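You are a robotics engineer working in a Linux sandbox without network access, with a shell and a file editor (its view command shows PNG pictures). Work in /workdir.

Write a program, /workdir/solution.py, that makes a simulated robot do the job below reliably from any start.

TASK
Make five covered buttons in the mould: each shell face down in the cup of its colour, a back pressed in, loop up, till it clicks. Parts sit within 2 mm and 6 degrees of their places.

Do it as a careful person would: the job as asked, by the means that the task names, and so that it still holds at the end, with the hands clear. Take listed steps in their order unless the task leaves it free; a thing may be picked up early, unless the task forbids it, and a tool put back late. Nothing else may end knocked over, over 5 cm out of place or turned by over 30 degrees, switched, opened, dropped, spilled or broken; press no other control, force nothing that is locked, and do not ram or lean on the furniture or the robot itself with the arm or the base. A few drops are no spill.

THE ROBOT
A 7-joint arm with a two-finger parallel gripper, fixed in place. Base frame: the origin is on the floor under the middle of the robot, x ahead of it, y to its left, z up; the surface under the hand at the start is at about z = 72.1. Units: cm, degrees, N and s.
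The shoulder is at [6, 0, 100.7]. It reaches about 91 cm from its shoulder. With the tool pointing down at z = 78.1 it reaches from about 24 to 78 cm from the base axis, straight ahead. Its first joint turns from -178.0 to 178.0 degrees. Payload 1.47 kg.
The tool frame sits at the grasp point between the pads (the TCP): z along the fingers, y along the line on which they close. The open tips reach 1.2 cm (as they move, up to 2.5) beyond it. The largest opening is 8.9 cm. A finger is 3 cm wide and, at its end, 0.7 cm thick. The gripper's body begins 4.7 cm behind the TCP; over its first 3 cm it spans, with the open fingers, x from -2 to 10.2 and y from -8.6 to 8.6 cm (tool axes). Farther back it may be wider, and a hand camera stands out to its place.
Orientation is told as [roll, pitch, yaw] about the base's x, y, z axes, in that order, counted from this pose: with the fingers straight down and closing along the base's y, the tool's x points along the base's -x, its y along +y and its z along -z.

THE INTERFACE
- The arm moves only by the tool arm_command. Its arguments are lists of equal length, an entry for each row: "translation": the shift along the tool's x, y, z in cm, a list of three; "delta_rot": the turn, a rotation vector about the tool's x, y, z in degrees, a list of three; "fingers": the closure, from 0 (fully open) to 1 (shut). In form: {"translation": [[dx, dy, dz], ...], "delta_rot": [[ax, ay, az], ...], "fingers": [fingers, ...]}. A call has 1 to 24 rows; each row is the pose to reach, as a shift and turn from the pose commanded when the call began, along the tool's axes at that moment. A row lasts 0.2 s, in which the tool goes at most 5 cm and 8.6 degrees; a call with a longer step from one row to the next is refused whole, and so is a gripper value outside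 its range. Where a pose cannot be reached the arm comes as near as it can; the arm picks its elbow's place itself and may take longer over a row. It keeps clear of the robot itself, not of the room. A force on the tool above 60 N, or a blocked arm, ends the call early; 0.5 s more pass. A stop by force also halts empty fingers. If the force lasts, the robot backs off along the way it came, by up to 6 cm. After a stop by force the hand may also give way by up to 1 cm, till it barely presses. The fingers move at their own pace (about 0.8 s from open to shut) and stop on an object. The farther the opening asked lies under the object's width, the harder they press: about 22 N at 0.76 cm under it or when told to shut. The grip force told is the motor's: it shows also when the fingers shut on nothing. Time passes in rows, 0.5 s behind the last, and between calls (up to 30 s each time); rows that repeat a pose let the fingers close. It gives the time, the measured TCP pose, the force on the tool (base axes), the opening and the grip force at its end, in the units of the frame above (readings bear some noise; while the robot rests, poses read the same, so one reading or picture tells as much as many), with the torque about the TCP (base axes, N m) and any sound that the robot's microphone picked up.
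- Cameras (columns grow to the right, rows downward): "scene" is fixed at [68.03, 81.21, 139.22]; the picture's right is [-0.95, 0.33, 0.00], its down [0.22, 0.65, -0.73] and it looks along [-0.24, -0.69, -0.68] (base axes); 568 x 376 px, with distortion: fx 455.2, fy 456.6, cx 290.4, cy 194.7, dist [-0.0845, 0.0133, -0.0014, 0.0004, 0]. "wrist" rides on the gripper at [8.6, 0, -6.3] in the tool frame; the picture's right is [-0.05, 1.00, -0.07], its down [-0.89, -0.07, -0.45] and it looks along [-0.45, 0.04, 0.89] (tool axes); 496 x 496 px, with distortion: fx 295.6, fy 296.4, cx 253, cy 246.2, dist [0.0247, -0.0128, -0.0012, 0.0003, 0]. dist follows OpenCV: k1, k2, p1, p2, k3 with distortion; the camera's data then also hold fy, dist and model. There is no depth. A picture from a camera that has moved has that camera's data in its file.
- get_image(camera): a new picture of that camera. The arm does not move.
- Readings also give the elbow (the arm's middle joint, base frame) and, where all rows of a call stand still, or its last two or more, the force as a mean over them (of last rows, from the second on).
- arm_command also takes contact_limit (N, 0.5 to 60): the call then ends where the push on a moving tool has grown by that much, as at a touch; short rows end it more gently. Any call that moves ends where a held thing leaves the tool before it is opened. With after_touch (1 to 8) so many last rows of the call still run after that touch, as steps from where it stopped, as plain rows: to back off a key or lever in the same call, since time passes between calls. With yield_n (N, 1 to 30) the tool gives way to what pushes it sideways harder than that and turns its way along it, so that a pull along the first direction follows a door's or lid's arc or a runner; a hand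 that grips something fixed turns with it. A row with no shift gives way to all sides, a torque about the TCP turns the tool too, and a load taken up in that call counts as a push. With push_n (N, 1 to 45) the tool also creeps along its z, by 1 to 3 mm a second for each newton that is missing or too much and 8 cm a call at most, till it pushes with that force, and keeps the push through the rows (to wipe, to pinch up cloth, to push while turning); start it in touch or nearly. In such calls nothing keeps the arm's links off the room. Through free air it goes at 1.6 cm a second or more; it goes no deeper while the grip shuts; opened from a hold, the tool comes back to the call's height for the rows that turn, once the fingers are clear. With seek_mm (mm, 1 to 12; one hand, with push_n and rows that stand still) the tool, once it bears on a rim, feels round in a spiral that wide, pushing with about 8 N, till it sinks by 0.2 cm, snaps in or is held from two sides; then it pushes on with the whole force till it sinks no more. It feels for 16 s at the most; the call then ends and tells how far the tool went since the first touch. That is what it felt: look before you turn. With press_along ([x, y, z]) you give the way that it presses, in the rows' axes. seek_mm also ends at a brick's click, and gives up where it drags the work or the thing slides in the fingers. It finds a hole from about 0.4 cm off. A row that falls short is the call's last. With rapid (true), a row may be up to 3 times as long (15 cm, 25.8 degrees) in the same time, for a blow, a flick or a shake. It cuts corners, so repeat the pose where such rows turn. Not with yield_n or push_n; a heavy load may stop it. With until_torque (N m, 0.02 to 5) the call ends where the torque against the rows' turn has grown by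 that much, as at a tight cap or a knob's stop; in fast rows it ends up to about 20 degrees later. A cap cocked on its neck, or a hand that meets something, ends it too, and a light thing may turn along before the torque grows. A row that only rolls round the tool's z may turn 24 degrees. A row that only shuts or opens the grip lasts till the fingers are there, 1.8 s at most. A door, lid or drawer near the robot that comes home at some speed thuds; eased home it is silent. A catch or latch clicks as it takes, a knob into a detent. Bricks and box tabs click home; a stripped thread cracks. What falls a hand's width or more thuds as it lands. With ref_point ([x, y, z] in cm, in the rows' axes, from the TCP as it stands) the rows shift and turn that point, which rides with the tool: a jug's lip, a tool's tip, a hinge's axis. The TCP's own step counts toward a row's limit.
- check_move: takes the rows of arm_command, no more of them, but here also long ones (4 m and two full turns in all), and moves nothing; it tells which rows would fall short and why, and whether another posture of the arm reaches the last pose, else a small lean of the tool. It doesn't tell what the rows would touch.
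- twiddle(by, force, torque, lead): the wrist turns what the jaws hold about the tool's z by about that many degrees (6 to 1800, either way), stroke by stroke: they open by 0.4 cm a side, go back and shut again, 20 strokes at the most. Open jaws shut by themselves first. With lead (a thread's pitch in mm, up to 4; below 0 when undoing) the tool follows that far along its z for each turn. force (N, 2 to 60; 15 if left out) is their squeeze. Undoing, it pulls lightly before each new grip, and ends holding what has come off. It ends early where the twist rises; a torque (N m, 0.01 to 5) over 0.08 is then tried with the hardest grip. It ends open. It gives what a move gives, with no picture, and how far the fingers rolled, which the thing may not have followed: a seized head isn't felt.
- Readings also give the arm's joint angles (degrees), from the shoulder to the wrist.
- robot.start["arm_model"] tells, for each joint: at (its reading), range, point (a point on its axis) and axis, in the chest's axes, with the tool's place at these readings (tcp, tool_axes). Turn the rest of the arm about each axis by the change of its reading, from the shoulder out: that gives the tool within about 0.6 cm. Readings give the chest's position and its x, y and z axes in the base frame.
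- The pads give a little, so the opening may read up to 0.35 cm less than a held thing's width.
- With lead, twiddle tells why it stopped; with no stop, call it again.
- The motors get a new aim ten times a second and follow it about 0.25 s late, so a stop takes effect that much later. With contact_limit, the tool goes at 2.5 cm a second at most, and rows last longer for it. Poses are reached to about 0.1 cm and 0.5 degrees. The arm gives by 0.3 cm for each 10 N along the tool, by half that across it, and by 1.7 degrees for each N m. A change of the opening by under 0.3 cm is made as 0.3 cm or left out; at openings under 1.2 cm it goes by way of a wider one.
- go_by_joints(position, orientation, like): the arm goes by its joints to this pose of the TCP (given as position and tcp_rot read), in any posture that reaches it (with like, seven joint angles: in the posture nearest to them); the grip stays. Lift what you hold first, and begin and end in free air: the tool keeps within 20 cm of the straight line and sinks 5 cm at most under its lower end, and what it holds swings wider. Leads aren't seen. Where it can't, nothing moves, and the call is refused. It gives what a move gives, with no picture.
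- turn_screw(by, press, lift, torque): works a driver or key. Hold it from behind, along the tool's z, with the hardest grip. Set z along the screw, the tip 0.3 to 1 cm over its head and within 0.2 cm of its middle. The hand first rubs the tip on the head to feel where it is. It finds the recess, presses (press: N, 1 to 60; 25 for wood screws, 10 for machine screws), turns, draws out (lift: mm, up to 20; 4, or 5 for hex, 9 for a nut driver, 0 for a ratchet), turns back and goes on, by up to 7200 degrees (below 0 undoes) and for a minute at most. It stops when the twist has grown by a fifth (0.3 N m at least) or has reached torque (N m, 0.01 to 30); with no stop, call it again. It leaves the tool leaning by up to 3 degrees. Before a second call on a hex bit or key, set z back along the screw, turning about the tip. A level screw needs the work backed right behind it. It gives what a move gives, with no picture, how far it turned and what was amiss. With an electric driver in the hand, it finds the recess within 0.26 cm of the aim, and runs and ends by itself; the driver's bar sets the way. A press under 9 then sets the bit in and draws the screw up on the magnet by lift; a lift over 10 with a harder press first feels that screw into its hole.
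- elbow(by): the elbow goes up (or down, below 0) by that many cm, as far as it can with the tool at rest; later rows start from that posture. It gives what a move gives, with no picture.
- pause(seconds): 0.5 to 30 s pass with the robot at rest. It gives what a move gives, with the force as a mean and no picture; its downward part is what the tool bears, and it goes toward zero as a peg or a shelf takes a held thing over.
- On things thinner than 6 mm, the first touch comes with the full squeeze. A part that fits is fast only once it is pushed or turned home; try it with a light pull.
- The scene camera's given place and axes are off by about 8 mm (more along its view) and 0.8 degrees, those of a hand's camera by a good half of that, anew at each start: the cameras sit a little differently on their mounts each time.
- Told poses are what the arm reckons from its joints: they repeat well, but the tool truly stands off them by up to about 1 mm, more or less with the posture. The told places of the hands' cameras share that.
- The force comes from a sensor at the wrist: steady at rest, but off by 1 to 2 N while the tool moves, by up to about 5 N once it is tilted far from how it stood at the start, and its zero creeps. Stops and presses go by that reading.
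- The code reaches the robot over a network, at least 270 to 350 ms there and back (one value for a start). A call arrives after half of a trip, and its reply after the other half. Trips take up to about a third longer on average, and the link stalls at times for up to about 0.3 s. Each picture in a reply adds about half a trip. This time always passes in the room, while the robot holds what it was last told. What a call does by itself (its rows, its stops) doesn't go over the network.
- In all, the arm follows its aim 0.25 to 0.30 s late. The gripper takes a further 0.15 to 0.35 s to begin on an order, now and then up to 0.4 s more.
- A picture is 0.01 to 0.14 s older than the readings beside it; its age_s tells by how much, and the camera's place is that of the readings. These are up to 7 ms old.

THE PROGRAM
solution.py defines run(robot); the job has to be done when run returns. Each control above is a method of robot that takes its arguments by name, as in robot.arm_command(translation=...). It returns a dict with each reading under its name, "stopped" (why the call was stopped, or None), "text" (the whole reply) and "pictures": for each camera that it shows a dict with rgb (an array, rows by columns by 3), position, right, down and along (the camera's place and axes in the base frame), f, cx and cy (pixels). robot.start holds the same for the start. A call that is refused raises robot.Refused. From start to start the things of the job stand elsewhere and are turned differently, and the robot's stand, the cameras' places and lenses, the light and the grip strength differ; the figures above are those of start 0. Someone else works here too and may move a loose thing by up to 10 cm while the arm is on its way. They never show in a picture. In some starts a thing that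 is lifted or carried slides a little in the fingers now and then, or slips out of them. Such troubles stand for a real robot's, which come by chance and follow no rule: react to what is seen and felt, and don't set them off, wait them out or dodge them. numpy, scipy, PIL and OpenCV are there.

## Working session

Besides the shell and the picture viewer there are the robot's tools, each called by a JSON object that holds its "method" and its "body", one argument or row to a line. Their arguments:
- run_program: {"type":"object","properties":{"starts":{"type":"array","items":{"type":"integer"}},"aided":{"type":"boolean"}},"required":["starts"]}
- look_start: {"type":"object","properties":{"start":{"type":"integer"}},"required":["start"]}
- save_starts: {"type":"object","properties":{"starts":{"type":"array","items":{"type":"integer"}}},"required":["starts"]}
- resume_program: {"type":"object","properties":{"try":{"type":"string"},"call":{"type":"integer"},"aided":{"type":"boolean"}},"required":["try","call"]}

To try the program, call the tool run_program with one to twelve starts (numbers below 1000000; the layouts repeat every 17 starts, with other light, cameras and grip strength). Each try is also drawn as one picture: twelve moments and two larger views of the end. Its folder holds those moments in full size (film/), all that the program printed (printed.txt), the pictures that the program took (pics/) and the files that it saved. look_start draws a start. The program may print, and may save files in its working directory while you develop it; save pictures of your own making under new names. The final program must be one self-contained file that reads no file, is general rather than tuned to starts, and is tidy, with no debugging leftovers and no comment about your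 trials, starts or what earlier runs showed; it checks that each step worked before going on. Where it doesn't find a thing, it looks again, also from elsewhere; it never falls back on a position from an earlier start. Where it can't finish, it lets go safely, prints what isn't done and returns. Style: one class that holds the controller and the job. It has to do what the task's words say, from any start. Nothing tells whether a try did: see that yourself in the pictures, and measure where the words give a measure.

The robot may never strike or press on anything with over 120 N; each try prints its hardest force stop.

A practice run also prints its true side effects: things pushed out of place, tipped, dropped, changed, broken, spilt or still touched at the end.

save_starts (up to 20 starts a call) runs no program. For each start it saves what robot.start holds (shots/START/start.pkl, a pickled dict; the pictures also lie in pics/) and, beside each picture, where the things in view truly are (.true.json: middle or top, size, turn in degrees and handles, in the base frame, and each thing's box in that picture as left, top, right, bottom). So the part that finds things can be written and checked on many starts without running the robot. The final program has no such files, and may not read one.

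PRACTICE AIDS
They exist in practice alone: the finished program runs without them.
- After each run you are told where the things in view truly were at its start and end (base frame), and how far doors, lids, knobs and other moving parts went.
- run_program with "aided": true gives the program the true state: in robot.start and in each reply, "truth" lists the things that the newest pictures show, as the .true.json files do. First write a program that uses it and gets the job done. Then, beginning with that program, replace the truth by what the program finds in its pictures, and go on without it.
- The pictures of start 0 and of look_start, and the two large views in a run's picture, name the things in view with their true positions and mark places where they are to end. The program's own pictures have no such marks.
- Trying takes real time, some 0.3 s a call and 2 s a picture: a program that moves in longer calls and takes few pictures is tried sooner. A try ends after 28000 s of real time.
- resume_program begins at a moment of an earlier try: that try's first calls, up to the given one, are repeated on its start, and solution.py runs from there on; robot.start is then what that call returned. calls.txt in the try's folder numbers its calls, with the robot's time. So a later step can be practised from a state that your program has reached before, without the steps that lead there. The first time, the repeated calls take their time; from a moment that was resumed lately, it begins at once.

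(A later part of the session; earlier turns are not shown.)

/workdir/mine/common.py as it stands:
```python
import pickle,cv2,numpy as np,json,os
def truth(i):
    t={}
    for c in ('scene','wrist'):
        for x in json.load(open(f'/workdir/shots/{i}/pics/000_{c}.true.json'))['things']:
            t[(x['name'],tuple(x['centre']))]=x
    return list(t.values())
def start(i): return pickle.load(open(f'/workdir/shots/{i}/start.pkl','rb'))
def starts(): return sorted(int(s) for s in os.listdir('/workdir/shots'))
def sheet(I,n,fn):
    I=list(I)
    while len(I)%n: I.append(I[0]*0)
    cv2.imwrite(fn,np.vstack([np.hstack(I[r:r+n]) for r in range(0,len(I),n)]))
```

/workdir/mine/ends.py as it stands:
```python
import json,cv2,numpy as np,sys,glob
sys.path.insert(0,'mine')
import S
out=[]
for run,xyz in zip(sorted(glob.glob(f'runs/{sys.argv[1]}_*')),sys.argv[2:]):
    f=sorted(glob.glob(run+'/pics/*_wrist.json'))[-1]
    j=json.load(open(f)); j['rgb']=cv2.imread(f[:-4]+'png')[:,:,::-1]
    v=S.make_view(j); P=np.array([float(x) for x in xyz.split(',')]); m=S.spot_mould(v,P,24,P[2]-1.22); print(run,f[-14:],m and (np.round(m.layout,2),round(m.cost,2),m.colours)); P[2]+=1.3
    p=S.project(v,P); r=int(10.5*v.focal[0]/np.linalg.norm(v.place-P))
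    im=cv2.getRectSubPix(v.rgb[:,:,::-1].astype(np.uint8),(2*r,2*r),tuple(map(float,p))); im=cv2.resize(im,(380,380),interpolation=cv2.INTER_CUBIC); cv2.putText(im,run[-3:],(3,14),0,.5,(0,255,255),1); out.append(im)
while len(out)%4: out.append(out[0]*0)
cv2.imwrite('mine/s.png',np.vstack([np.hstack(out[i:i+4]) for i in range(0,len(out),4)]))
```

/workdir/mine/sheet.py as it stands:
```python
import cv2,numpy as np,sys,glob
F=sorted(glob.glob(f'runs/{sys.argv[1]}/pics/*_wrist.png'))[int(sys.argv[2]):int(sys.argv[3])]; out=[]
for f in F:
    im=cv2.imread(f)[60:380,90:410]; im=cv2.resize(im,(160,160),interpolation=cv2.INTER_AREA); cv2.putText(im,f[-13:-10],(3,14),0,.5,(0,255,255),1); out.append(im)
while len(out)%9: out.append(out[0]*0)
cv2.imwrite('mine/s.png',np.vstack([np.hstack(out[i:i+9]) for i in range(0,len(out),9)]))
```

{"method": "run_program", "body": {
  "starts": [124,125,126,127,128,129,130,131,132,133,134,135]
}}

```text
start 124: the program ran to its end; ended at 768 s after 356 calls; force stops 0; side effects: none; picture: runs/030_start124/film.png
truly, at the start (base frame, cm): red button shell middle [37.1, 30.2, 73.5], turned -143.0 degrees; green button shell middle [43.4, 45.1, 73.5], turned -4.0 degrees; blue button shell middle [37.8, 50.0, 73.5], turned 40.0 degrees; yellow button shell middle [64.7, 11.3, 73.5], turned -36.0 degrees; pink button shell middle [33.1, 20.8, 73.5], turned 114.0 degrees; large button back middle [72.1, -4.1, 73.8], turned 179.0 degrees; large button back middle [28.1, 44.3, 73.8], turned 68.0 degrees; large button back middle [54.8, 4.9, 73.8], turned 3.0 degrees; small button back middle [51.5, -0.3, 73.8], turned -123.0 degrees; small button back middle [73.1, 1.6, 73.8], turned -46.0 degrees; button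 mould middle [52.8, 22.0, 74.2], turned -102.0 degrees; grey button shell middle [29.0, 32.5, 73.5], turned 98.0 degrees; lint roller middle [60.5, 38.6, 75.5], turned 151.0 degrees
truly, at the end (base frame, cm): red button shell middle [56.9, 27.1, 75.3], turned -173.0 degrees; green button shell middle [55.6, 21.3, 75.3], turned -32.0 degrees; blue button shell middle [54.3, 15.4, 75.3], turned 14.0 degrees; yellow button shell middle [50.7, 25.5, 75.3], turned -12.0 degrees; pink button shell middle [49.4, 19.6, 75.3], turned 102.0 degrees; large button back middle [54.3, 15.4, 76.2], turned 178.0 degrees; large button back middle [55.6, 21.3, 76.2], turned 29.0 degrees; large button back middle [56.9, 27.1, 76.2], turned 89.0 degrees; small button back middle [50.7, 25.5, 76.2], turned -93.0 degrees; small button back middle [49.4, 19.6, 76.2], turned -64.0 degrees; button mould middle [52.9, 21.9, 74.2], turned -103.0 degrees; lint roller middle [60.5, 38.6, 75.5], turned 151.0 degrees; grey button shell middle [29.0, 32.5, 73.5], turned 98.0 degrees; small green basket middle [89.0, 3.7, 75.9], turned 135.0 degrees
Trouble: the fingers missed the part
Trouble: the part slipped out of the fingers
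Trouble: the part slipped out of the fingers
Trouble: the part slipped out of the fingers
Trouble: the part slipped out of the fingers
Trouble: the part slipped out of the fingers

start 125: the program ran to its end; ended at 426 s after 205 calls; force stops 0; side effects: none; picture: runs/030_start125/film.png
truly, at the start (base frame, cm): red button shell middle [21.9, 47.0, 73.3], turned 127.0 degrees; green button shell middle [40.8, 12.4, 73.3], turned -112.0 degrees; blue button shell middle [30.3, 57.0, 73.3], turned 148.0 degrees; yellow button shell middle [50.4, 29.8, 73.3], turned 133.0 degrees; pink button shell middle [26.6, 25.1, 73.3], turned -10.0 degrees; large button back middle [21.5, 40.1, 73.6], turned 156.0 degrees; large button back middle [43.6, 7.8, 73.6], turned -135.0 degrees; large button back middle [19.6, 54.1, 73.6], turned -5.0 degrees; small button back middle [48.1, 18.6, 73.6], turned -84.0 degrees; small button back middle [39.8, 60.0, 73.6], turned -19.0 degrees; button mould middle [36.2, 35.2, 74.0], turned -73.0 degrees; small green basket middle [68.3, 21.8, 76.0], turned 111.0 degrees
truly, at the end (base frame, cm): red button shell middle [37.1, 41.6, 75.1], turned 119.0 degrees; green button shell middle [38.9, 36.0, 75.1], turned -86.0 degrees; blue button shell middle [40.6, 30.3, 75.1], turned 123.0 degrees; yellow button shell middle [32.4, 37.1, 75.1], turned 153.0 degrees; pink button shell middle [34.2, 31.4, 75.1], turned -30.0 degrees; large button back middle [37.1, 41.6, 76.0], turned 128.0 degrees; large button back middle [40.6, 30.3, 76.0], turned -105.0 degrees; large button back middle [38.9, 36.0, 76.0], turned -35.0 degrees; small button back middle [32.4, 37.1, 76.0], turned -53.0 degrees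; small button back middle [34.2, 31.4, 76.0], turned -34.0 degrees; button mould middle [36.2, 35.2, 74.0], turned -73.0 degrees; lint roller middle [46.1, 47.3, 75.2], turned 145.0 degrees; grey button shell middle [13.7, 44.4, 73.3], turned 161.0 degrees; small green basket middle [68.3, 21.8, 76.0], turned 111.0 degrees
Trouble: the fingers missed the part

start 126: the program ran to its end; ended at 520 s after 242 calls; force stops 0; side effects: none; picture: runs/030_start126/film.png
truly, at the start (base frame, cm): red button shell middle [20.2, 50.6, 72.5], turned 58.0 degrees; green button shell middle [57.8, 52.0, 72.5], turned 82.0 degrees; blue button shell middle [51.4, 38.6, 72.5], turned 47.0 degrees; yellow button shell middle [47.1, 31.6, 72.5], turned -139.0 degrees; pink button shell middle [28.0, 77.9, 72.5], turned -67.0 degrees; large button back middle [60.0, 25.3, 72.8], turned -154.0 degrees; large button back middle [24.5, 44.4, 72.8], turned 61.0 degrees; large button back middle [18.2, 70.6, 72.8], turned 55.0 degrees; small button back middle [41.8, 36.5, 72.8], turned -12.0 degrees; small button back middle [57.8, 29.9, 72.8], turned 41.0 degrees; grey button shell middle [15.2, 57.2, 72.5], turned -167.0 degrees
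truly, at the end (base frame, cm): red button shell middle [35.1, 55.2, 74.4], turned -115.0 degrees; green button shell middle [41.3, 53.4, 74.4], turned 63.0 degrees; blue button shell middle [47.3, 51.4, 74.4], turned -20.0 degrees; yellow button shell middle [36.4, 48.4, 74.4], turned -145.0 degrees; pink button shell middle [42.5, 46.5, 74.4], turned -53.0 degrees; large button back middle [47.3, 51.4, 75.4], turned -132.0 degrees; large button back middle [35.1, 55.2, 75.4], turned 32.0 degrees; large button back middle [41.3, 53.4, 75.4], turned -108.0 degrees; small button back middle [36.4, 48.4, 75.4], turned 0.0 degrees; small button back middle [42.5, 46.5, 75.4], turned 113.0 degrees; button mould middle [40.3, 50.5, 73.2], turned -17.0 degrees; lint roller middle [39.7, 64.7, 74.6], turned 149.0 degrees; grey button shell middle [15.2, 57.2, 72.5], turned -167.0 degrees; small green basket middle [70.6, 44.2, 74.9], turned 166.0 degrees

start 127: the program ran to its end; ended at 449 s after 224 calls; force stops 0; side effects: none; picture: runs/030_start127/film.png
truly, at the start (base frame, cm): red button shell middle [46.4, 8.5, 71.7], turned 131.0 degrees; green button shell middle [59.4, 13.9, 71.7], turned -12.0 degrees; blue button shell middle [37.6, 41.0, 71.7], turned 128.0 degrees; yellow button shell middle [28.7, 26.2, 71.7], turned 126.0 degrees; pink button shell middle [36.4, 21.8, 71.7], turned 118.0 degrees; large button back middle [60.7, -8.3, 72.0], turned 103.0 degrees; large button back middle [38.3, 54.9, 72.0], turned -46.0 degrees; large button back middle [29.4, 49.2, 72.0], turned -139.0 degrees; small button back middle [55.9, 17.1, 72.0], turned 111.0 degrees; small button back middle [71.2, 4.1, 72.0], turned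 139.0 degrees; button mould middle [47.1, 26.3, 72.4], turned -61.0 degrees; small green basket middle [81.5, 10.8, 74.1], turned 148.0 degrees
truly, at the end (base frame, cm): red button shell middle [46.8, 32.5, 73.4], turned 158.0 degrees; green button shell middle [49.4, 27.6, 73.4], turned 9.0 degrees; blue button shell middle [52.1, 22.7, 73.4], turned 103.0 degrees; yellow button shell middle [43.3, 27.4, 73.4], turned 108.0 degrees; pink button shell middle [45.9, 22.5, 73.4], turned 114.0 degrees; large button back middle [52.1, 22.7, 74.2], turned 139.0 degrees; large button back middle [49.4, 27.6, 74.2], turned -37.0 degrees; large button back middle [46.8, 32.5, 74.2], turned -167.0 degrees; small button back middle [43.3, 27.4, 74.2], turned 129.0 degrees; small button back middle [45.9, 22.5, 74.2], turned -175.0 degrees; button mould middle [47.1, 26.3, 72.4], turned -61.0 degrees; lint roller middle [50.0, 45.8, 73.6], turned 159.0 degrees; grey button shell middle [22.6, 35.2, 71.7], turned 116.0 degrees; small green basket middle [81.5, 10.8, 74.1], turned 148.0 degrees
truly, parts that move: tape roller turns from 0 (shut) to 360 (open) degrees: -0 at the start, -0 to -0 on the way, -0 at the end
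Trouble: the fingers missed the part

start 128: the program ran to its end; ended at 479 s after 233 calls; force stops 0; side effects: none; picture: runs/030_start128/film.png
truly, at the start (base frame, cm): red button shell middle [39.8, 50.0, 71.5], turned -143.0 degrees; green button shell middle [56.5, 19.9, 71.5], turned -52.0 degrees; blue button shell middle [67.1, 7.2, 71.5], turned 137.0 degrees; yellow button shell middle [37.2, 32.2, 71.5], turned -128.0 degrees; pink button shell middle [33.2, 64.5, 71.5], turned -45.0 degrees; large button back middle [23.5, 52.9, 71.8], turned -114.0 degrees; large button back middle [43.5, 23.5, 71.8], turned 92.0 degrees; large button back middle [62.6, 18.8, 71.8], turned -124.0 degrees; small button back middle [42.2, 60.3, 71.8], turned -4.0 degrees; small button back middle [65.4, 28.7, 71.8], turned 144.0 degrees; button mould middle [49.5, 38.0, 72.2], turned -65.0 degrees
truly, at the end (base frame, cm): red button shell middle [49.4, 44.5, 73.3], turned -153.0 degrees; green button shell middle [52.0, 39.2, 73.3], turned -33.0 degrees; blue button shell middle [54.4, 33.9, 73.3], turned 164.0 degrees; yellow button shell middle [45.5, 39.4, 73.3], turned -123.0 degrees; pink button shell middle [48.0, 34.1, 73.3], turned -68.0 degrees; large button back middle [52.0, 39.2, 74.2], turned -143.0 degrees; large button back middle [49.4, 44.5, 74.2], turned 120.0 degrees; large button back middle [54.4, 33.9, 74.2], turned -109.0 degrees; small button back middle [48.0, 34.1, 74.3], turned -24.0 degrees; small button back middle [45.5, 39.4, 74.2], turned 163.0 degrees; button mould middle [49.4, 38.0, 72.2], turned -65.0 degrees; lint roller middle [58.1, 56.7, 73.5], turned -177.0 degrees; small green basket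 middle [85.3, 20.4, 74.2], turned 130.0 degrees

start 129: the program ran to its end; ended at 494 s after 235 calls; force stops 0; side effects: none; picture: runs/030_start129/film.png
truly, at the start (base frame, cm): red button shell middle [65.4, 21.9, 71.8], turned 179.0 degrees; green button shell middle [27.0, 49.3, 71.8], turned 167.0 degrees; blue button shell middle [28.8, 29.3, 71.8], turned 167.0 degrees; yellow button shell middle [13.2, 45.2, 71.8], turned 4.0 degrees; pink button shell middle [71.1, 31.9, 71.8], turned -121.0 degrees; large button back middle [59.4, 24.3, 72.1], turned -68.0 degrees; large button back middle [38.3, 45.6, 72.1], turned 123.0 degrees; large button back middle [45.7, 13.9, 72.1], turned -30.0 degrees; small button back middle [63.1, 29.7, 72.1], turned 72.0 degrees; small button back middle [62.7, 10.8, 72.1], turned -98.0 degrees; button mould middle [46.2, 30.0, 72.5], turned -26.0 degrees; grey button shell middle [23.9, 36.3, 71.8], turned 166.0 degrees
truly, at the end (base frame, cm): red button shell middle [42.1, 35.1, 73.6], turned -162.0 degrees; green button shell middle [47.4, 32.4, 73.6], turned 137.0 degrees; blue button shell middle [52.8, 29.9, 73.6], turned 145.0 degrees; yellow button shell middle [42.3, 28.7, 73.6], turned -40.0 degrees; pink button shell middle [47.6, 26.0, 73.6], turned -130.0 degrees; large button back middle [42.1, 35.1, 74.5], turned -49.0 degrees; large button back middle [47.4, 32.4, 74.5], turned 105.0 degrees; large button back middle [52.8, 29.9, 74.5], turned -17.0 degrees; small button back middle [42.3, 28.7, 74.5], turned 84.0 degrees; small button back middle [47.6, 26.0, 74.5], turned -77.0 degrees; button mould middle [46.2, 30.0, 72.5], turned -26.0 degrees; lint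 roller middle [52.1, 44.8, 73.7], turned 117.0 degrees; grey button shell middle [23.9, 36.3, 71.8], turned 166.0 degrees; small green basket middle [80.6, 17.6, 74.3], turned 143.0 degrees

start 130: the program ran to its end; ended at 406 s after 198 calls; force stops 0; side effects: none; picture: runs/030_start130/film.png
truly, at the start (base frame, cm): red button shell middle [34.2, 55.7, 72.1], turned 118.0 degrees; green button shell middle [42.5, 18.2, 72.1], turned 0.0 degrees; blue button shell middle [51.8, 48.5, 72.1], turned 43.0 degrees; yellow button shell middle [50.7, 5.5, 72.1], turned -26.0 degrees; pink button shell middle [48.2, 38.8, 72.1], turned 58.0 degrees; large button back middle [48.0, 18.6, 72.3], turned 103.0 degrees; large button back middle [59.5, 0.0, 72.3], turned 10.0 degrees; large button back middle [70.0, 0.4, 72.3], turned -106.0 degrees; small button back middle [62.5, 7.8, 72.3], turned 78.0 degrees; small button back middle [65.9, 10.4, 72.3], turned -116.0 degrees; grey button shell middle [34.1, 36.4, 72.1], turned -176.0 degrees; button mould middle [56.5, 23.7, 72.7], turned -65.0 degrees; lint roller middle [66.1, 36.2, 82.4], turned 137.0 degrees
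truly, at the end (base frame, cm): red button shell middle [56.5, 30.0, 73.8], turned 36.0 degrees; green button shell middle [58.9, 24.8, 73.8], turned -59.0 degrees; blue button shell middle [61.4, 19.6, 73.8], turned 16.0 degrees; yellow button shell middle [52.7, 25.1, 73.8], turned -5.0 degrees; pink button shell middle [55.1, 19.9, 73.8], turned 35.0 degrees; large button back middle [56.5, 30.0, 74.6], turned 91.0 degrees; large button back middle [58.9, 24.8, 74.6], turned 20.0 degrees; large button back middle [61.4, 19.6, 74.6], turned -88.0 degrees; small button back middle [55.1, 19.9, 74.6], turned 95.0 degrees; small button back middle [52.7, 25.1, 74.6], turned -99.0 degrees; button mould middle [56.5, 23.7, 72.7], turned -65.0 degrees; lint roller middle [66.1, 36.2, 82.4], turned 137.0 degrees; grey button shell middle [34.1, 36.4, 72.1], turned -176.0 degrees; small green basket middle [89.5, 7.4, 74.5], turned 119.0 degrees

start 131: the program ran to its end; ended at 501 s after 245 calls; force stops 0; side effects: none; picture: runs/030_start131/film.png
truly, at the start (base frame, cm): red button shell middle [24.0, 45.9, 72.9], turned 65.0 degrees; green button shell middle [22.0, 38.4, 72.9], turned 58.0 degrees; blue button shell middle [33.4, 52.2, 72.9], turned -95.0 degrees; yellow button shell middle [22.5, 67.8, 72.9], turned -51.0 degrees; pink button shell middle [71.7, 18.7, 72.9], turned -145.0 degrees; large button back middle [49.3, 17.3, 73.1], turned -30.0 degrees; large button back middle [61.9, 29.1, 73.1], turned -75.0 degrees; large button back middle [58.3, 21.9, 73.1], turned 123.0 degrees; small button back middle [32.3, 33.6, 73.1], turned 50.0 degrees; small button back middle [57.7, 44.7, 73.1], turned -14.0 degrees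; grey button shell middle [16.9, 44.7, 72.9], turned -163.0 degrees; button mould middle [43.5, 40.3, 73.5], turned -28.0 degrees; lint roller middle [48.7, 57.6, 75.0], turned -171.0 degrees
truly, at the end (base frame, cm): red button shell middle [39.8, 45.2, 74.6], turned 51.0 degrees; green button shell middle [44.7, 42.5, 74.6], turned 40.0 degrees; blue button shell middle [49.6, 39.8, 74.6], turned -113.0 degrees; yellow button shell middle [39.8, 39.1, 74.6], turned -77.0 degrees; pink button shell middle [44.6, 36.5, 74.6], turned -111.0 degrees; large button back middle [44.7, 42.5, 75.4], turned -5.0 degrees; large button back middle [39.8, 45.2, 75.4], turned -56.0 degrees; large button back middle [49.6, 39.8, 75.4], turned 143.0 degrees; small button back middle [44.6, 36.5, 75.4], turned 44.0 degrees; small button back middle [39.8, 39.1, 75.4], turned -5.0 degrees; button mould middle [43.5, 40.3, 73.5], turned -28.0 degrees; lint roller middle [48.7, 57.6, 75.0], turned -171.0 degrees; grey button shell middle [16.9, 44.7, 72.9], turned -163.0 degrees; small green basket middle [75.1, 34.5, 75.2], turned 146.0 degrees
Trouble: the fingers missed the part
Trouble: the fingers missed the part

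start 132: the program ran to its end; ended at 660 s after 310 calls; force stops 0; side effects: none; picture: runs/030_start132/film.png
truly, at the start (base frame, cm): red button shell middle [61.8, 13.4, 71.7], turned 145.0 degrees; green button shell middle [48.9, 57.5, 71.7], turned 60.0 degrees; blue button shell middle [37.2, 51.4, 71.7], turned -34.0 degrees; yellow button shell middle [74.0, 21.0, 71.7], turned -82.0 degrees; pink button shell middle [63.8, 19.5, 71.7], turned -159.0 degrees; large button back middle [41.0, 39.2, 71.9], turned 42.0 degrees; large button back middle [44.5, 43.4, 71.9], turned -78.0 degrees; large button back middle [43.4, 19.9, 71.9], turned -83.0 degrees; small button back middle [54.6, 54.0, 71.9], turned -113.0 degrees; small button back middle [68.6, 12.0, 71.9], turned 57.0 degrees; button mould middle [50.8, 27.8, 72.4], turned -47.0 degrees
truly, at the end (base frame, cm): red button shell middle [48.7, 34.0, 73.5], turned 170.0 degrees; green button shell middle [52.8, 29.6, 73.5], turned 68.0 degrees; blue button shell middle [56.9, 25.3, 73.5], turned -69.0 degrees; yellow button shell middle [46.5, 27.9, 73.5], turned -62.0 degrees; pink button shell middle [50.7, 23.5, 73.5], turned -150.0 degrees; large button back middle [56.9, 25.3, 74.4], turned 38.0 degrees; large button back middle [52.8, 29.6, 74.4], turned -96.0 degrees; large button back middle [48.7, 34.0, 74.4], turned -174.0 degrees; small button back middle [50.7, 23.5, 74.4], turned -93.0 degrees; small button back middle [46.5, 27.9, 74.4], turned 112.0 degrees; button mould middle [50.8, 27.8, 72.4], turned -47.0 degrees; lint roller middle [62.7, 42.1, 73.5], turned 145.0 degrees; grey button shell middle [29.0, 40.2, 71.7], turned 85.0 degrees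; small green basket middle [85.4, 7.7, 74.3], turned 157.0 degrees
Trouble: the part slipped out of the fingers
Trouble: the part slipped out of the fingers

start 133: the program ran to its end; ended at 994 s after 452 calls; force stops 0; side effects: none; picture: runs/030_start133/film.png
truly, at the start (base frame, cm): red button shell middle [50.0, 65.2, 73.0], turned -119.0 degrees; green button shell middle [30.8, 52.6, 73.0], turned 109.0 degrees; blue button shell middle [20.5, 54.9, 73.0], turned -142.0 degrees; yellow button shell middle [32.1, 67.7, 73.0], turned -46.0 degrees; pink button shell middle [43.4, 17.9, 73.0], turned 80.0 degrees; large button back middle [56.4, 40.0, 73.2], turned -139.0 degrees; large button back middle [49.9, 25.3, 73.2], turned -116.0 degrees; large button back middle [34.1, 29.4, 73.2], turned -98.0 degrees; small button back middle [27.5, 43.3, 73.2], turned 50.0 degrees; small button back middle [59.1, 8.6, 73.2], turned 71.0 degrees; button mould middle [41.6, 38.2, 73.7], turned -28.0 degrees; small green basket middle [72.9, 26.5, 75.6], turned 169.0 degrees; lint roller middle [46.4, 54.8, 83.3], turned 178.0 degrees
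truly, at the end (base frame, cm): red button shell middle [37.4, 43.2, 74.7], turned -126.0 degrees; green button shell middle [42.7, 40.5, 74.7], turned 94.0 degrees; blue button shell middle [47.8, 37.7, 74.7], turned 69.0 degrees; yellow button shell middle [37.4, 36.8, 74.7], turned -63.0 degrees; pink button shell middle [42.6, 34.1, 74.7], turned 99.0 degrees; large button back middle [42.7, 40.5, 75.6], turned -137.0 degrees; large button back middle [47.8, 37.7, 75.6], turned -104.0 degrees; large button back middle [37.4, 43.2, 75.6], turned -88.0 degrees; small button back middle [37.4, 36.8, 75.6], turned 41.0 degrees; small button back middle [42.6, 34.1, 75.6], turned 104.0 degrees; button mould middle [41.3, 38.0, 73.7], turned -28.0 degrees; lint roller middle [46.4, 54.8, 83.3], turned 178.0 degrees; grey button shell middle [20.0, 47.5, 73.0], turned 95.0 degrees; small green basket middle [72.9, 26.5, 75.6], turned 169.0 degrees
Trouble: the part slipped out of the fingers
Trouble: the fingers missed the part
Trouble: the fingers missed the part
Trouble: the fingers missed the part
Trouble: the fingers missed the part
Trouble: the fingers missed the part
Trouble: the fingers missed the part
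Trouble: the fingers missed the part
Trouble: the part was not found upright on the table

start 134: the program ran to its end; ended at 408 s after 205 calls; force stops 0; side effects: none; picture: runs/030_start134/film.png
truly, at the start (base frame, cm): red button shell middle [61.7, 21.5, 72.4], turned -34.0 degrees; green button shell middle [35.5, 34.1, 72.4], turned -46.0 degrees; blue button shell middle [38.1, 39.7, 72.4], turned 163.0 degrees; yellow button shell middle [66.5, 16.8, 72.4], turned 152.0 degrees; pink button shell middle [44.7, 15.7, 72.4], turned -28.0 degrees; large button back middle [64.2, 26.7, 72.7], turned 73.0 degrees; large button back middle [40.7, 20.4, 72.7], turned -33.0 degrees; large button back middle [33.9, 26.3, 72.7], turned -42.0 degrees; small button back middle [28.6, 51.8, 72.7], turned -92.0 degrees; small button back middle [35.9, 46.1, 72.7], turned -177.0 degrees; grey button shell middle [24.9, 37.6, 72.4], turned 87.0 degrees; lint roller middle [48.3, 45.8, 74.5], turned 141.0 degrees; button mould middle [50.1, 30.9, 73.1], turned -26.0 degrees
truly, at the end (base frame, cm): red button shell middle [45.8, 36.3, 74.2], turned -14.0 degrees; green button shell middle [51.5, 33.5, 74.2], turned -134.0 degrees; blue button shell middle [57.0, 30.8, 74.2], turned 144.0 degrees; yellow button shell middle [46.0, 29.4, 74.2], turned 174.0 degrees; pink button shell middle [51.5, 26.7, 74.2], turned -17.0 degrees; large button back middle [45.8, 36.3, 75.2], turned 52.0 degrees; large button back middle [57.0, 30.8, 75.2], turned -32.0 degrees; large button back middle [51.5, 33.5, 75.2], turned -51.0 degrees; small button back middle [51.5, 26.7, 75.2], turned -119.0 degrees; small button back middle [46.0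, 29.4, 75.2], turned 163.0 degrees; button mould middle [50.1, 30.9, 73.1], turned -26.0 degrees; lint roller middle [48.3, 45.8, 74.5], turned 141.0 degrees; grey button shell middle [24.9, 37.6, 72.4], turned 87.0 degrees; small green basket middle [86.7, 14.3, 74.8], turned 92.0 degrees

start 135: the program ran to its end; ended at 441 s after 218 calls; force stops 0; side effects: none; picture: runs/030_start135/film.png
truly, at the start (base frame, cm): red button shell middle [31.4, 53.7, 73.3], turned -126.0 degrees; green button shell middle [62.8, 50.9, 73.3], turned 163.0 degrees; blue button shell middle [60.7, 34.5, 73.3], turned -153.0 degrees; yellow button shell middle [32.3, 39.9, 73.3], turned 107.0 degrees; pink button shell middle [45.3, 32.8, 73.3], turned 27.0 degrees; large button back middle [41.9, 27.8, 73.6], turned 13.0 degrees; large button back middle [51.7, 32.2, 73.6], turned -12.0 degrees; large button back middle [18.2, 56.7, 73.6], turned 40.0 degrees; small button back middle [62.0, 24.0, 73.6], turned -66.0 degrees; small button back middle [38.4, 57.3, 73.6], turned -86.0 degrees; grey button shell middle [20.9, 51.2, 73.3], turned 96.0 degrees; button mould middle [45.5, 45.8, 74.0], turned -36.0 degrees; lint roller middle [40.9, 66.0, 84.0], turned 157.0 degrees
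truly, at the end (base frame, cm): red button shell middle [42.1, 51.6, 75.1], turned -137.0 degrees; green button shell middle [47.1, 48.1, 75.1], turned 141.0 degrees; blue button shell middle [52.0, 44.6, 75.1], turned -157.0 degrees; yellow button shell middle [41.2, 45.1, 75.1], turned 96.0 degrees; pink button shell middle [46.1, 41.5, 75.1], turned 34.0 degrees; large button back middle [42.1, 51.6, 76.0], turned 32.0 degrees; large button back middle [52.0, 44.6, 76.0], turned -3.0 degrees; large button back middle [47.1, 48.1, 76.0], turned 11.0 degrees; small button back middle [46.1, 41.5, 76.0], turned -43.0 degrees; small button back middle [41.2, 45.1, 76.0], turned -71.0 degrees; button mould middle [45.4, 45.8, 74.0], turned -35.0 degrees; lint roller middle [40.9, 66.0, 84.0], turned 157.0 degrees; grey button shell middle [20.9, 51.2, 73.3], turned 96.0 degrees; small green basket middle [79.6, 35.9, 76.0], turned 100.0 degrees
Trouble: the part slipped out of the fingers
```

```bash
cd /workdir && python3 mine/ends.py 030 52.9,21.9,74.2 36.2,35.2,74 40.3,50.5,73.2 47.1,26.3,72.4 49.4,38,72.2 46.2,30,72.5 56.5,23.7,72.7 43.5,40.3,73.5 50.8,27.8,72.4 41.3,38,73.7 50.1,30.9,73.1 45.4,45.8,74 >/dev/null && cp mine/s.png mine/ends30.png && python3 mine/sheet.py 030_start133 17 89; ls runs/030_start133/pics/*_wrist.png | wc -l
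```

```text
117
```

View /workdir/mine/ends30.png

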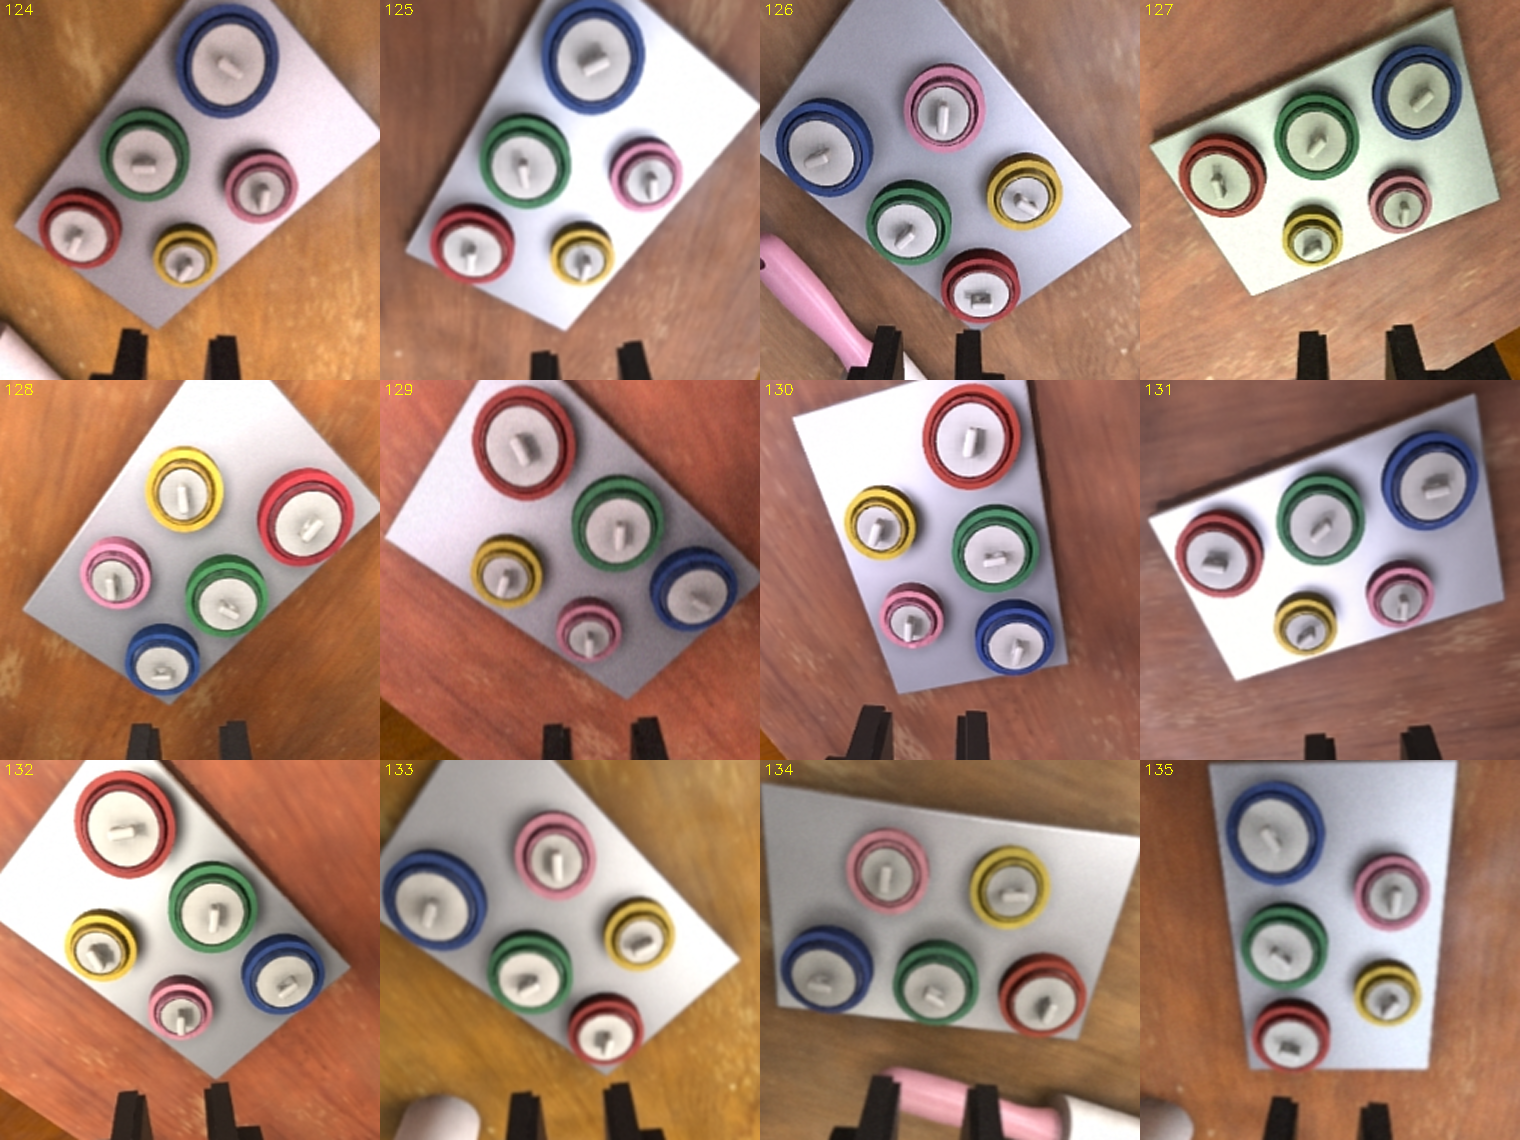

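View /workdir/mine/s.png

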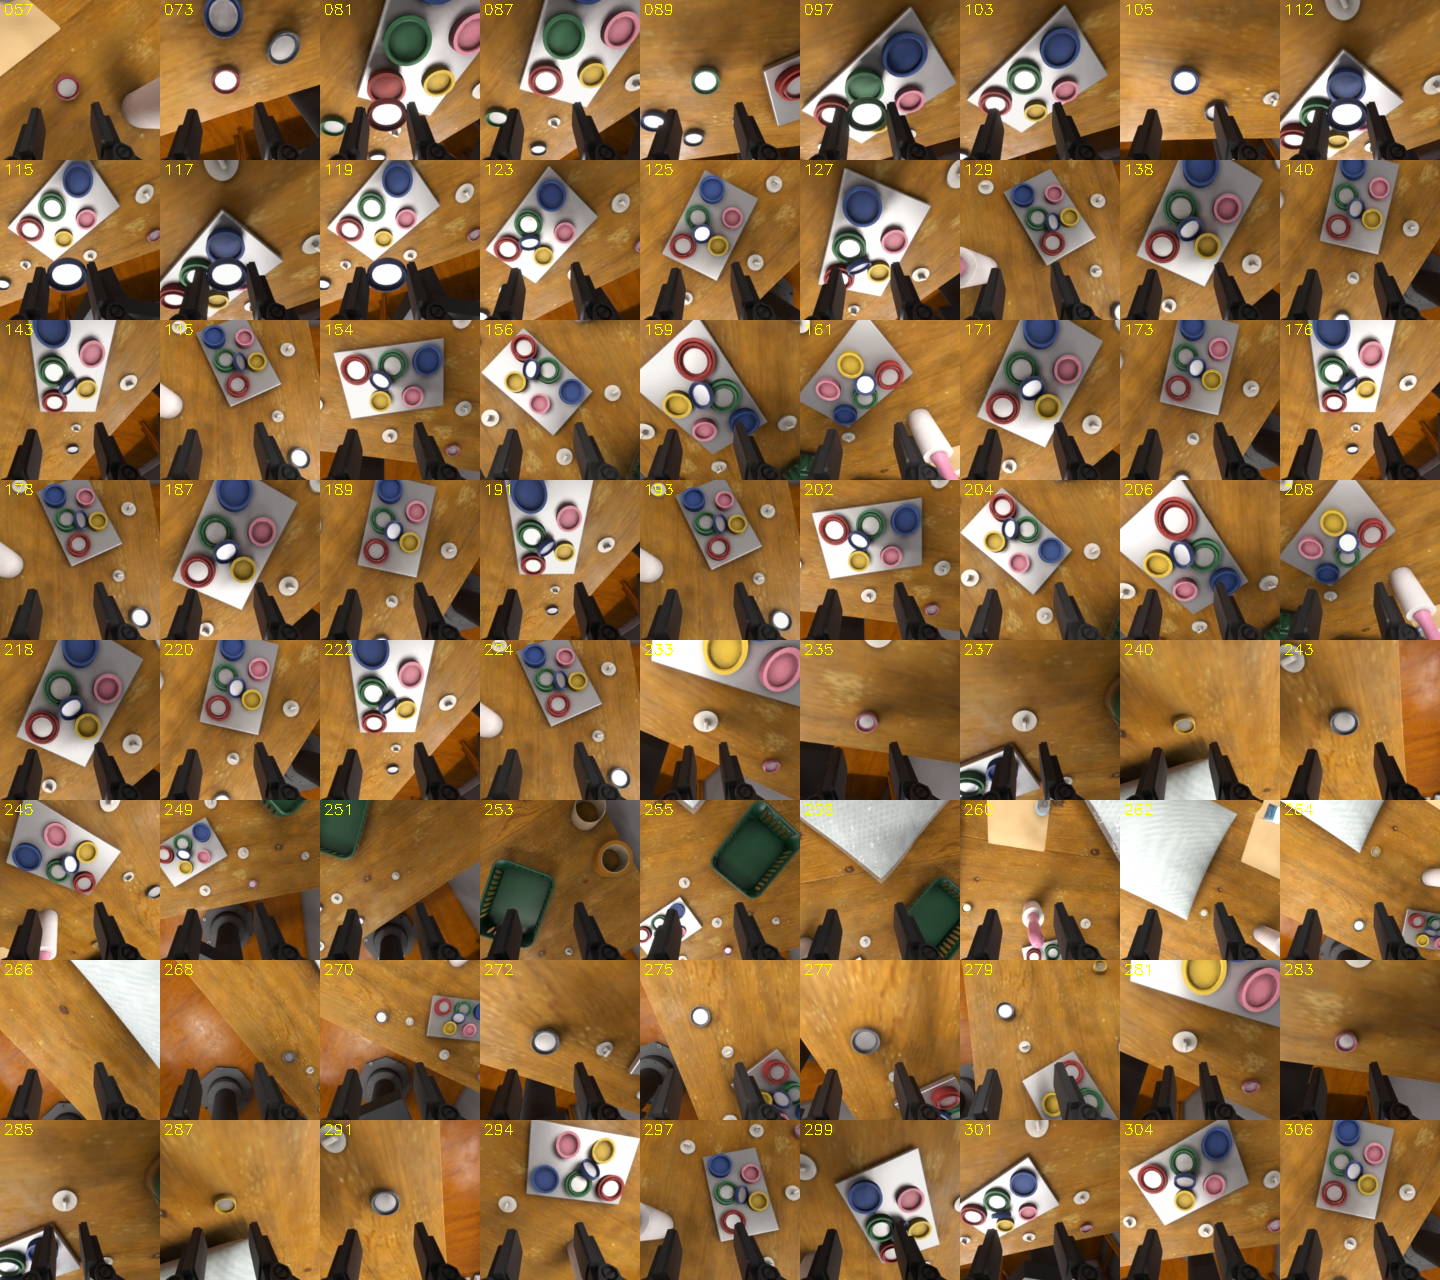

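```bash
cd /workdir; cat runs/0{19,20,21,23,24,25,26,27,28}_*/notes.txt 2>/dev/null | grep " track " | awk '{print $NF}' | sort -n | awk '{a[NR]=$1} END{print NR; for(i=1;i<=40;i++) printf "%s ",a[i]; print ""; print a[int(NR*.1)],a[int(NR*.5)]}'; cat mine/data.py; sed -n 100,125p runs/030_start133/calls.txt; cat runs/030_start133/pics/112_wrist.json
```

```text
290
0.31 0.65 0.65 0.66 0.68 0.68 0.69 0.69 0.70 0.71 0.71 0.71 0.71 0.72 0.73 0.75 0.75 0.75 0.76 0.76 0.77 0.78 0.78 0.78 0.78 0.78 0.79 0.79 0.79 0.79 0.80 0.80 0.80 0.80 0.80 0.80 0.81 0.81 0.81 0.81 
0.79 0.91
from common import *
import glob
LAY=pickle.load(open('/workdir/mine/layouts.pkl','rb'))
def logs():
    out={}
    for f in sorted(glob.glob('/workdir/runs/00[678]_start*/log.pkl')):
        out[int(f.split('start')[1].split('/')[0])]=f
    return dict(sorted(out.items()))
def load(i): return pickle.load(open(logs()[i],'rb'))
def draw(v,rings,col=(255,255,255),k=1,im=None):
    import S
    if im is None: im=cv2.resize(v.rgb[:,:,::-1].astype(np.uint8),None,fx=k,fy=k,interpolation=cv2.INTER_CUBIC)
    for c in rings:
        for p in S.ring_pixels(c,S.spokes(30)): cv2.circle(im,tuple((((p+.5)*k-.5)*16).astype(int)),10,col,-1,cv2.LINE_AA,4)
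    return im
CAL=pickle.load(open('/workdir/mine/cal.pkl','rb'))
def views(k):
    import S
    d=load(k); V=[]
    for t,r,g in d['log']:
        v=S.make_view(g['pictures']['wrist'],r); S.remount(v,CAL[k][:6]); S.mask_hand(v,.2); v.tag=t; V.append(v)
    return V
def parts(k): return [t for t in LAY[k%17] if 'shell' in t['name'] or 'button back' in t['name']]
def runs(pat='0*'):
    return [f.split('/')[3] for f in sorted(glob.glob(f'/workdir/runs/{pat}/log.pkl')) if int(f.split('/')[3][:3])>=9]
def rload(name): return pickle.load(open(f'/workdir/runs/{name}/log.pkl','rb'))
def rviews(d,idx=None,cal=True):
    import S
    V=[]
    for i,(c,r,g) in enumerate(d['log']):
        if idx is not None and i+1 not in idx: continue
        v=S.make_view(g['pictures']['wrist'],r); v.truth=g.get('truth'); v.n=i+1
        if cal: S.remount(v,d['state']['mount']); S.mask_hand(v,.3)
        V.append(v)
    return V
def job(d):
    import S,types
    J=S.ButtonMaker(types.SimpleNamespace(start=d['start'])); vars(J).update(d['state']); J.held=None
    return J
100 210.1 s arm_command
101 210.4 s get_image
102 213.6 s arm_command
103 213.9 s get_image
104 230.2 s arm_command
105 231.3 s arm_command
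106 233.3 s arm_command
107 235.0 s arm_command
108 236.2 s arm_command
109 237.2 s arm_command
110 238.5 s arm_command
111 238.8 s get_image
112 240.4 s arm_command
113 240.7 s get_image
114 242.9 s arm_command
115 243.2 s get_image
116 246.0 s arm_command
117 246.3 s get_image
118 265.3 s arm_command
119 266.4 s arm_command
120 268.4 s arm_command
121 270.3 s arm_command
122 272.1 s arm_command
123 273.9 s arm_command
124 276.2 s arm_command
125 276.5 s get_image
{"position": [56.61, 40.59, 87.64], "right": [0.2577, -0.9618, 0.0919], "down": [-0.8109, -0.1636, 0.5619], "along": [-0.5254, -0.2193, -0.8221], "f": 259.1, "cx": 241.2, "cy": 238.4, "fy": 259.2, "dist": [0.0784, -0.0398, 0.001, -0.0006, 0], "model": "radial", "age_s": 0.022}
```

```bash
cd /workdir && python3 -c "
import cv2,numpy as np
cv2.imwrite('mine/s.png',np.hstack([cv2.imread(f'runs/030_start133/pics/{n}_wrist.png') for n in ('097','112','138')]))"
```

```text
(no output)
```

View /workdir/mine/s.png

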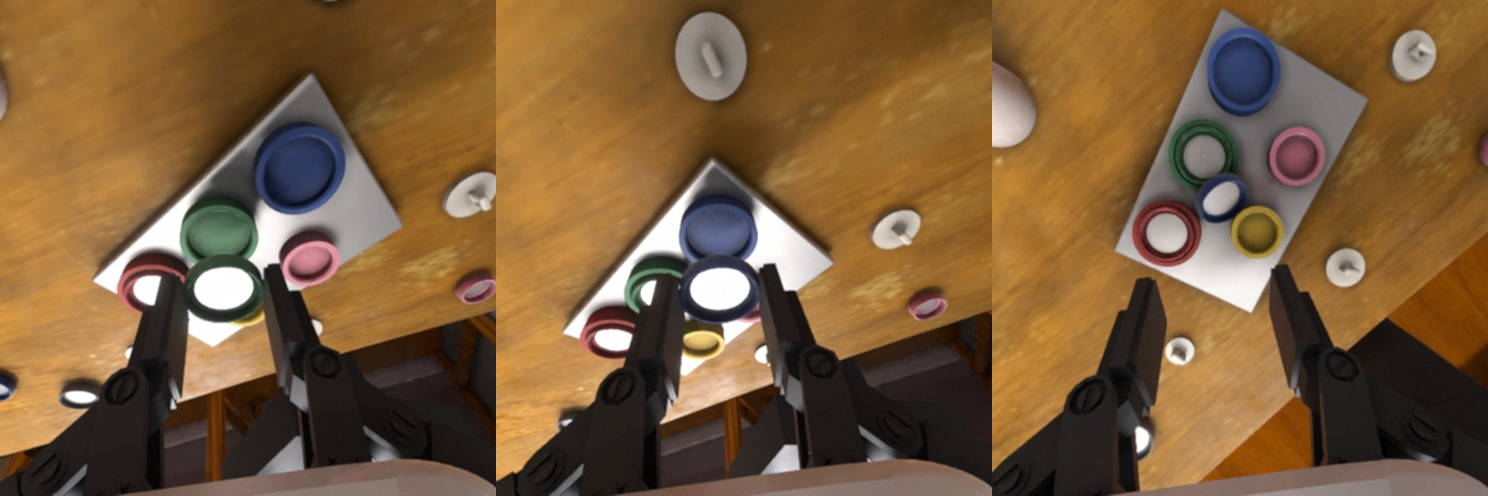

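```bash
cd /workdir && sed -n 92,99p runs/030_start133/calls.txt; echo ...; sed -n 126,150p runs/030_start133/calls.txt; cat > solution.py <<'E'
import cv2
def run(robot):
    s = robot.start
    print({k: s[k] for k in ('position', 'tcp_rot', 'gripper_width', 'grasp_force', 'wrist_force', 'stopped')})
    o = robot.get_image(camera='wrist')
    print([t for t in o.get('truth', []) if 'blue' in t['name'] or 'mould' in t['name']])
    robot.get_image(camera='scene')
    raise SystemError('probe only')
E
```

```text
92 198.4 s get_image
93 201.2 s arm_command
94 201.5 s get_image
95 204.3 s arm_command
96 205.8 s arm_command
97 206.0 s get_image
98 207.8 s arm_command
99 208.1 s get_image
...
126 279.2 s arm_command
127 279.5 s get_image
128 282.1 s arm_command
129 282.4 s get_image
130 286.5 s arm_command
131 286.7 s get_image
132 305.3 s arm_command
133 308.9 s arm_command
134 310.0 s arm_command
135 312.4 s arm_command
136 314.4 s arm_command
137 316.2 s arm_command
138 317.4 s arm_command
139 318.9 s arm_command
140 319.2 s get_image
141 320.8 s arm_command
142 321.1 s get_image
143 323.4 s arm_command
144 323.7 s get_image
145 326.6 s arm_command
146 326.9 s get_image
147 345.1 s arm_command
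148 346.2 s arm_command
149 348.2 s arm_command
150 349.8 s arm_command
```

{"method": "resume_program", "body": {
  "try": "030_start133",
  "call": 121,
  "aided": true
}}

```text
start 133: the program crashed; ended at 271 s after 2 calls; force stops 0; side effects: cb blue is still touched; picture: runs/031_start133/film.png
truly, at the start (base frame, cm): red button shell middle [50.0, 65.2, 73.0], turned -119.0 degrees; green button shell middle [30.8, 52.6, 73.0], turned 109.0 degrees; blue button shell middle [20.5, 54.9, 73.0], turned -142.0 degrees; yellow button shell middle [32.1, 67.7, 73.0], turned -46.0 degrees; pink button shell middle [43.4, 17.9, 73.0], turned 80.0 degrees; large button back middle [56.4, 40.0, 73.2], turned -139.0 degrees; large button back middle [49.9, 25.3, 73.2], turned -116.0 degrees; large button back middle [34.1, 29.4, 73.2], turned -98.0 degrees; small button back middle [27.5, 43.3, 73.2], turned 50.0 degrees; small button back middle [59.1, 8.6, 73.2], turned 71.0 degrees; button mould middle [41.6, 38.2, 73.7], turned -28.0 degrees; small green basket middle [72.9, 26.5, 75.6], turned 169.0 degrees; lint roller middle [46.4, 54.8, 83.3], turned 178.0 degrees
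truly, at the end (base frame, cm): red button shell middle [37.7, 43.4, 74.7], turned -127.0 degrees; green button shell middle [42.8, 40.6, 74.7], turned 93.0 degrees; blue button shell middle [39.8, 39.9, 75.0], turned -45.0 degrees; yellow button shell middle [32.1, 67.7, 73.0], turned -46.0 degrees; pink button shell middle [43.4, 17.9, 73.0], turned 80.0 degrees; large button back middle [56.4, 40.0, 73.2], turned -139.0 degrees; large button back middle [49.9, 25.3, 73.2], turned -116.0 degrees; large button back middle [34.1, 29.4, 73.2], turned -98.0 degrees; small button back middle [27.5, 43.3, 73.2], turned 50.0 degrees; small button back middle [59.1, 8.6, 73.2], turned 71.0 degrees; button mould middle [41.5, 38.2, 73.7], turned -28.0 degrees; lint roller middle [46.4, 54.8, 83.3], turned 178.0 degrees; grey button shell middle [20.0, 47.5, 73.0], turned 95.0 degrees; small green basket middle [72.9, 26.5, 75.6], turned 169.0 degrees
{'position': [39.29, 38.59, 77.62], 'tcp_rot': [0.1, -5.2, -124.6], 'gripper_width': 2.88, 'grasp_force': 0.9, 'wrist_force': [2.1, -1.3, 0.3], 'stopped': None}
[{'name': 'blue button shell', 'centre': [39.8, 39.9, 75.0], 'size': [3.7, 3.7, 1.1], 'yaw': -45.0, 'tilt': 40, 'foot_top_z': [72.9, 77.1]}, {'name': 'button mould', 'centre': [41.5, 38.2, 73.7], 'size': [18.2, 11.8, 2.5], 'yaw': -28.0, 'tilt': 0, 'foot_top_z': [72.4, 74.9]}]
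Traceback (most recent call last):
  File "solution.py", line 8, in run
    raise SystemError('probe only')
SystemError: probe only
```

```bash
cd /workdir && cp mine/final_v2.py solution.py; ls -d runs/031*; ls runs/031*/pics
```

```text
runs/031_start133
152_wrist.json
152_wrist.png
153_scene.json
153_scene.png
```

```bash
cd /workdir && python3 mine/sheet.py 030_start124 17 98; ls runs/030_start124/pics/*_wrist.png | wc -l; cmp solution.py mine/final_v2.py && echo restored
```

```text
84
restored
```

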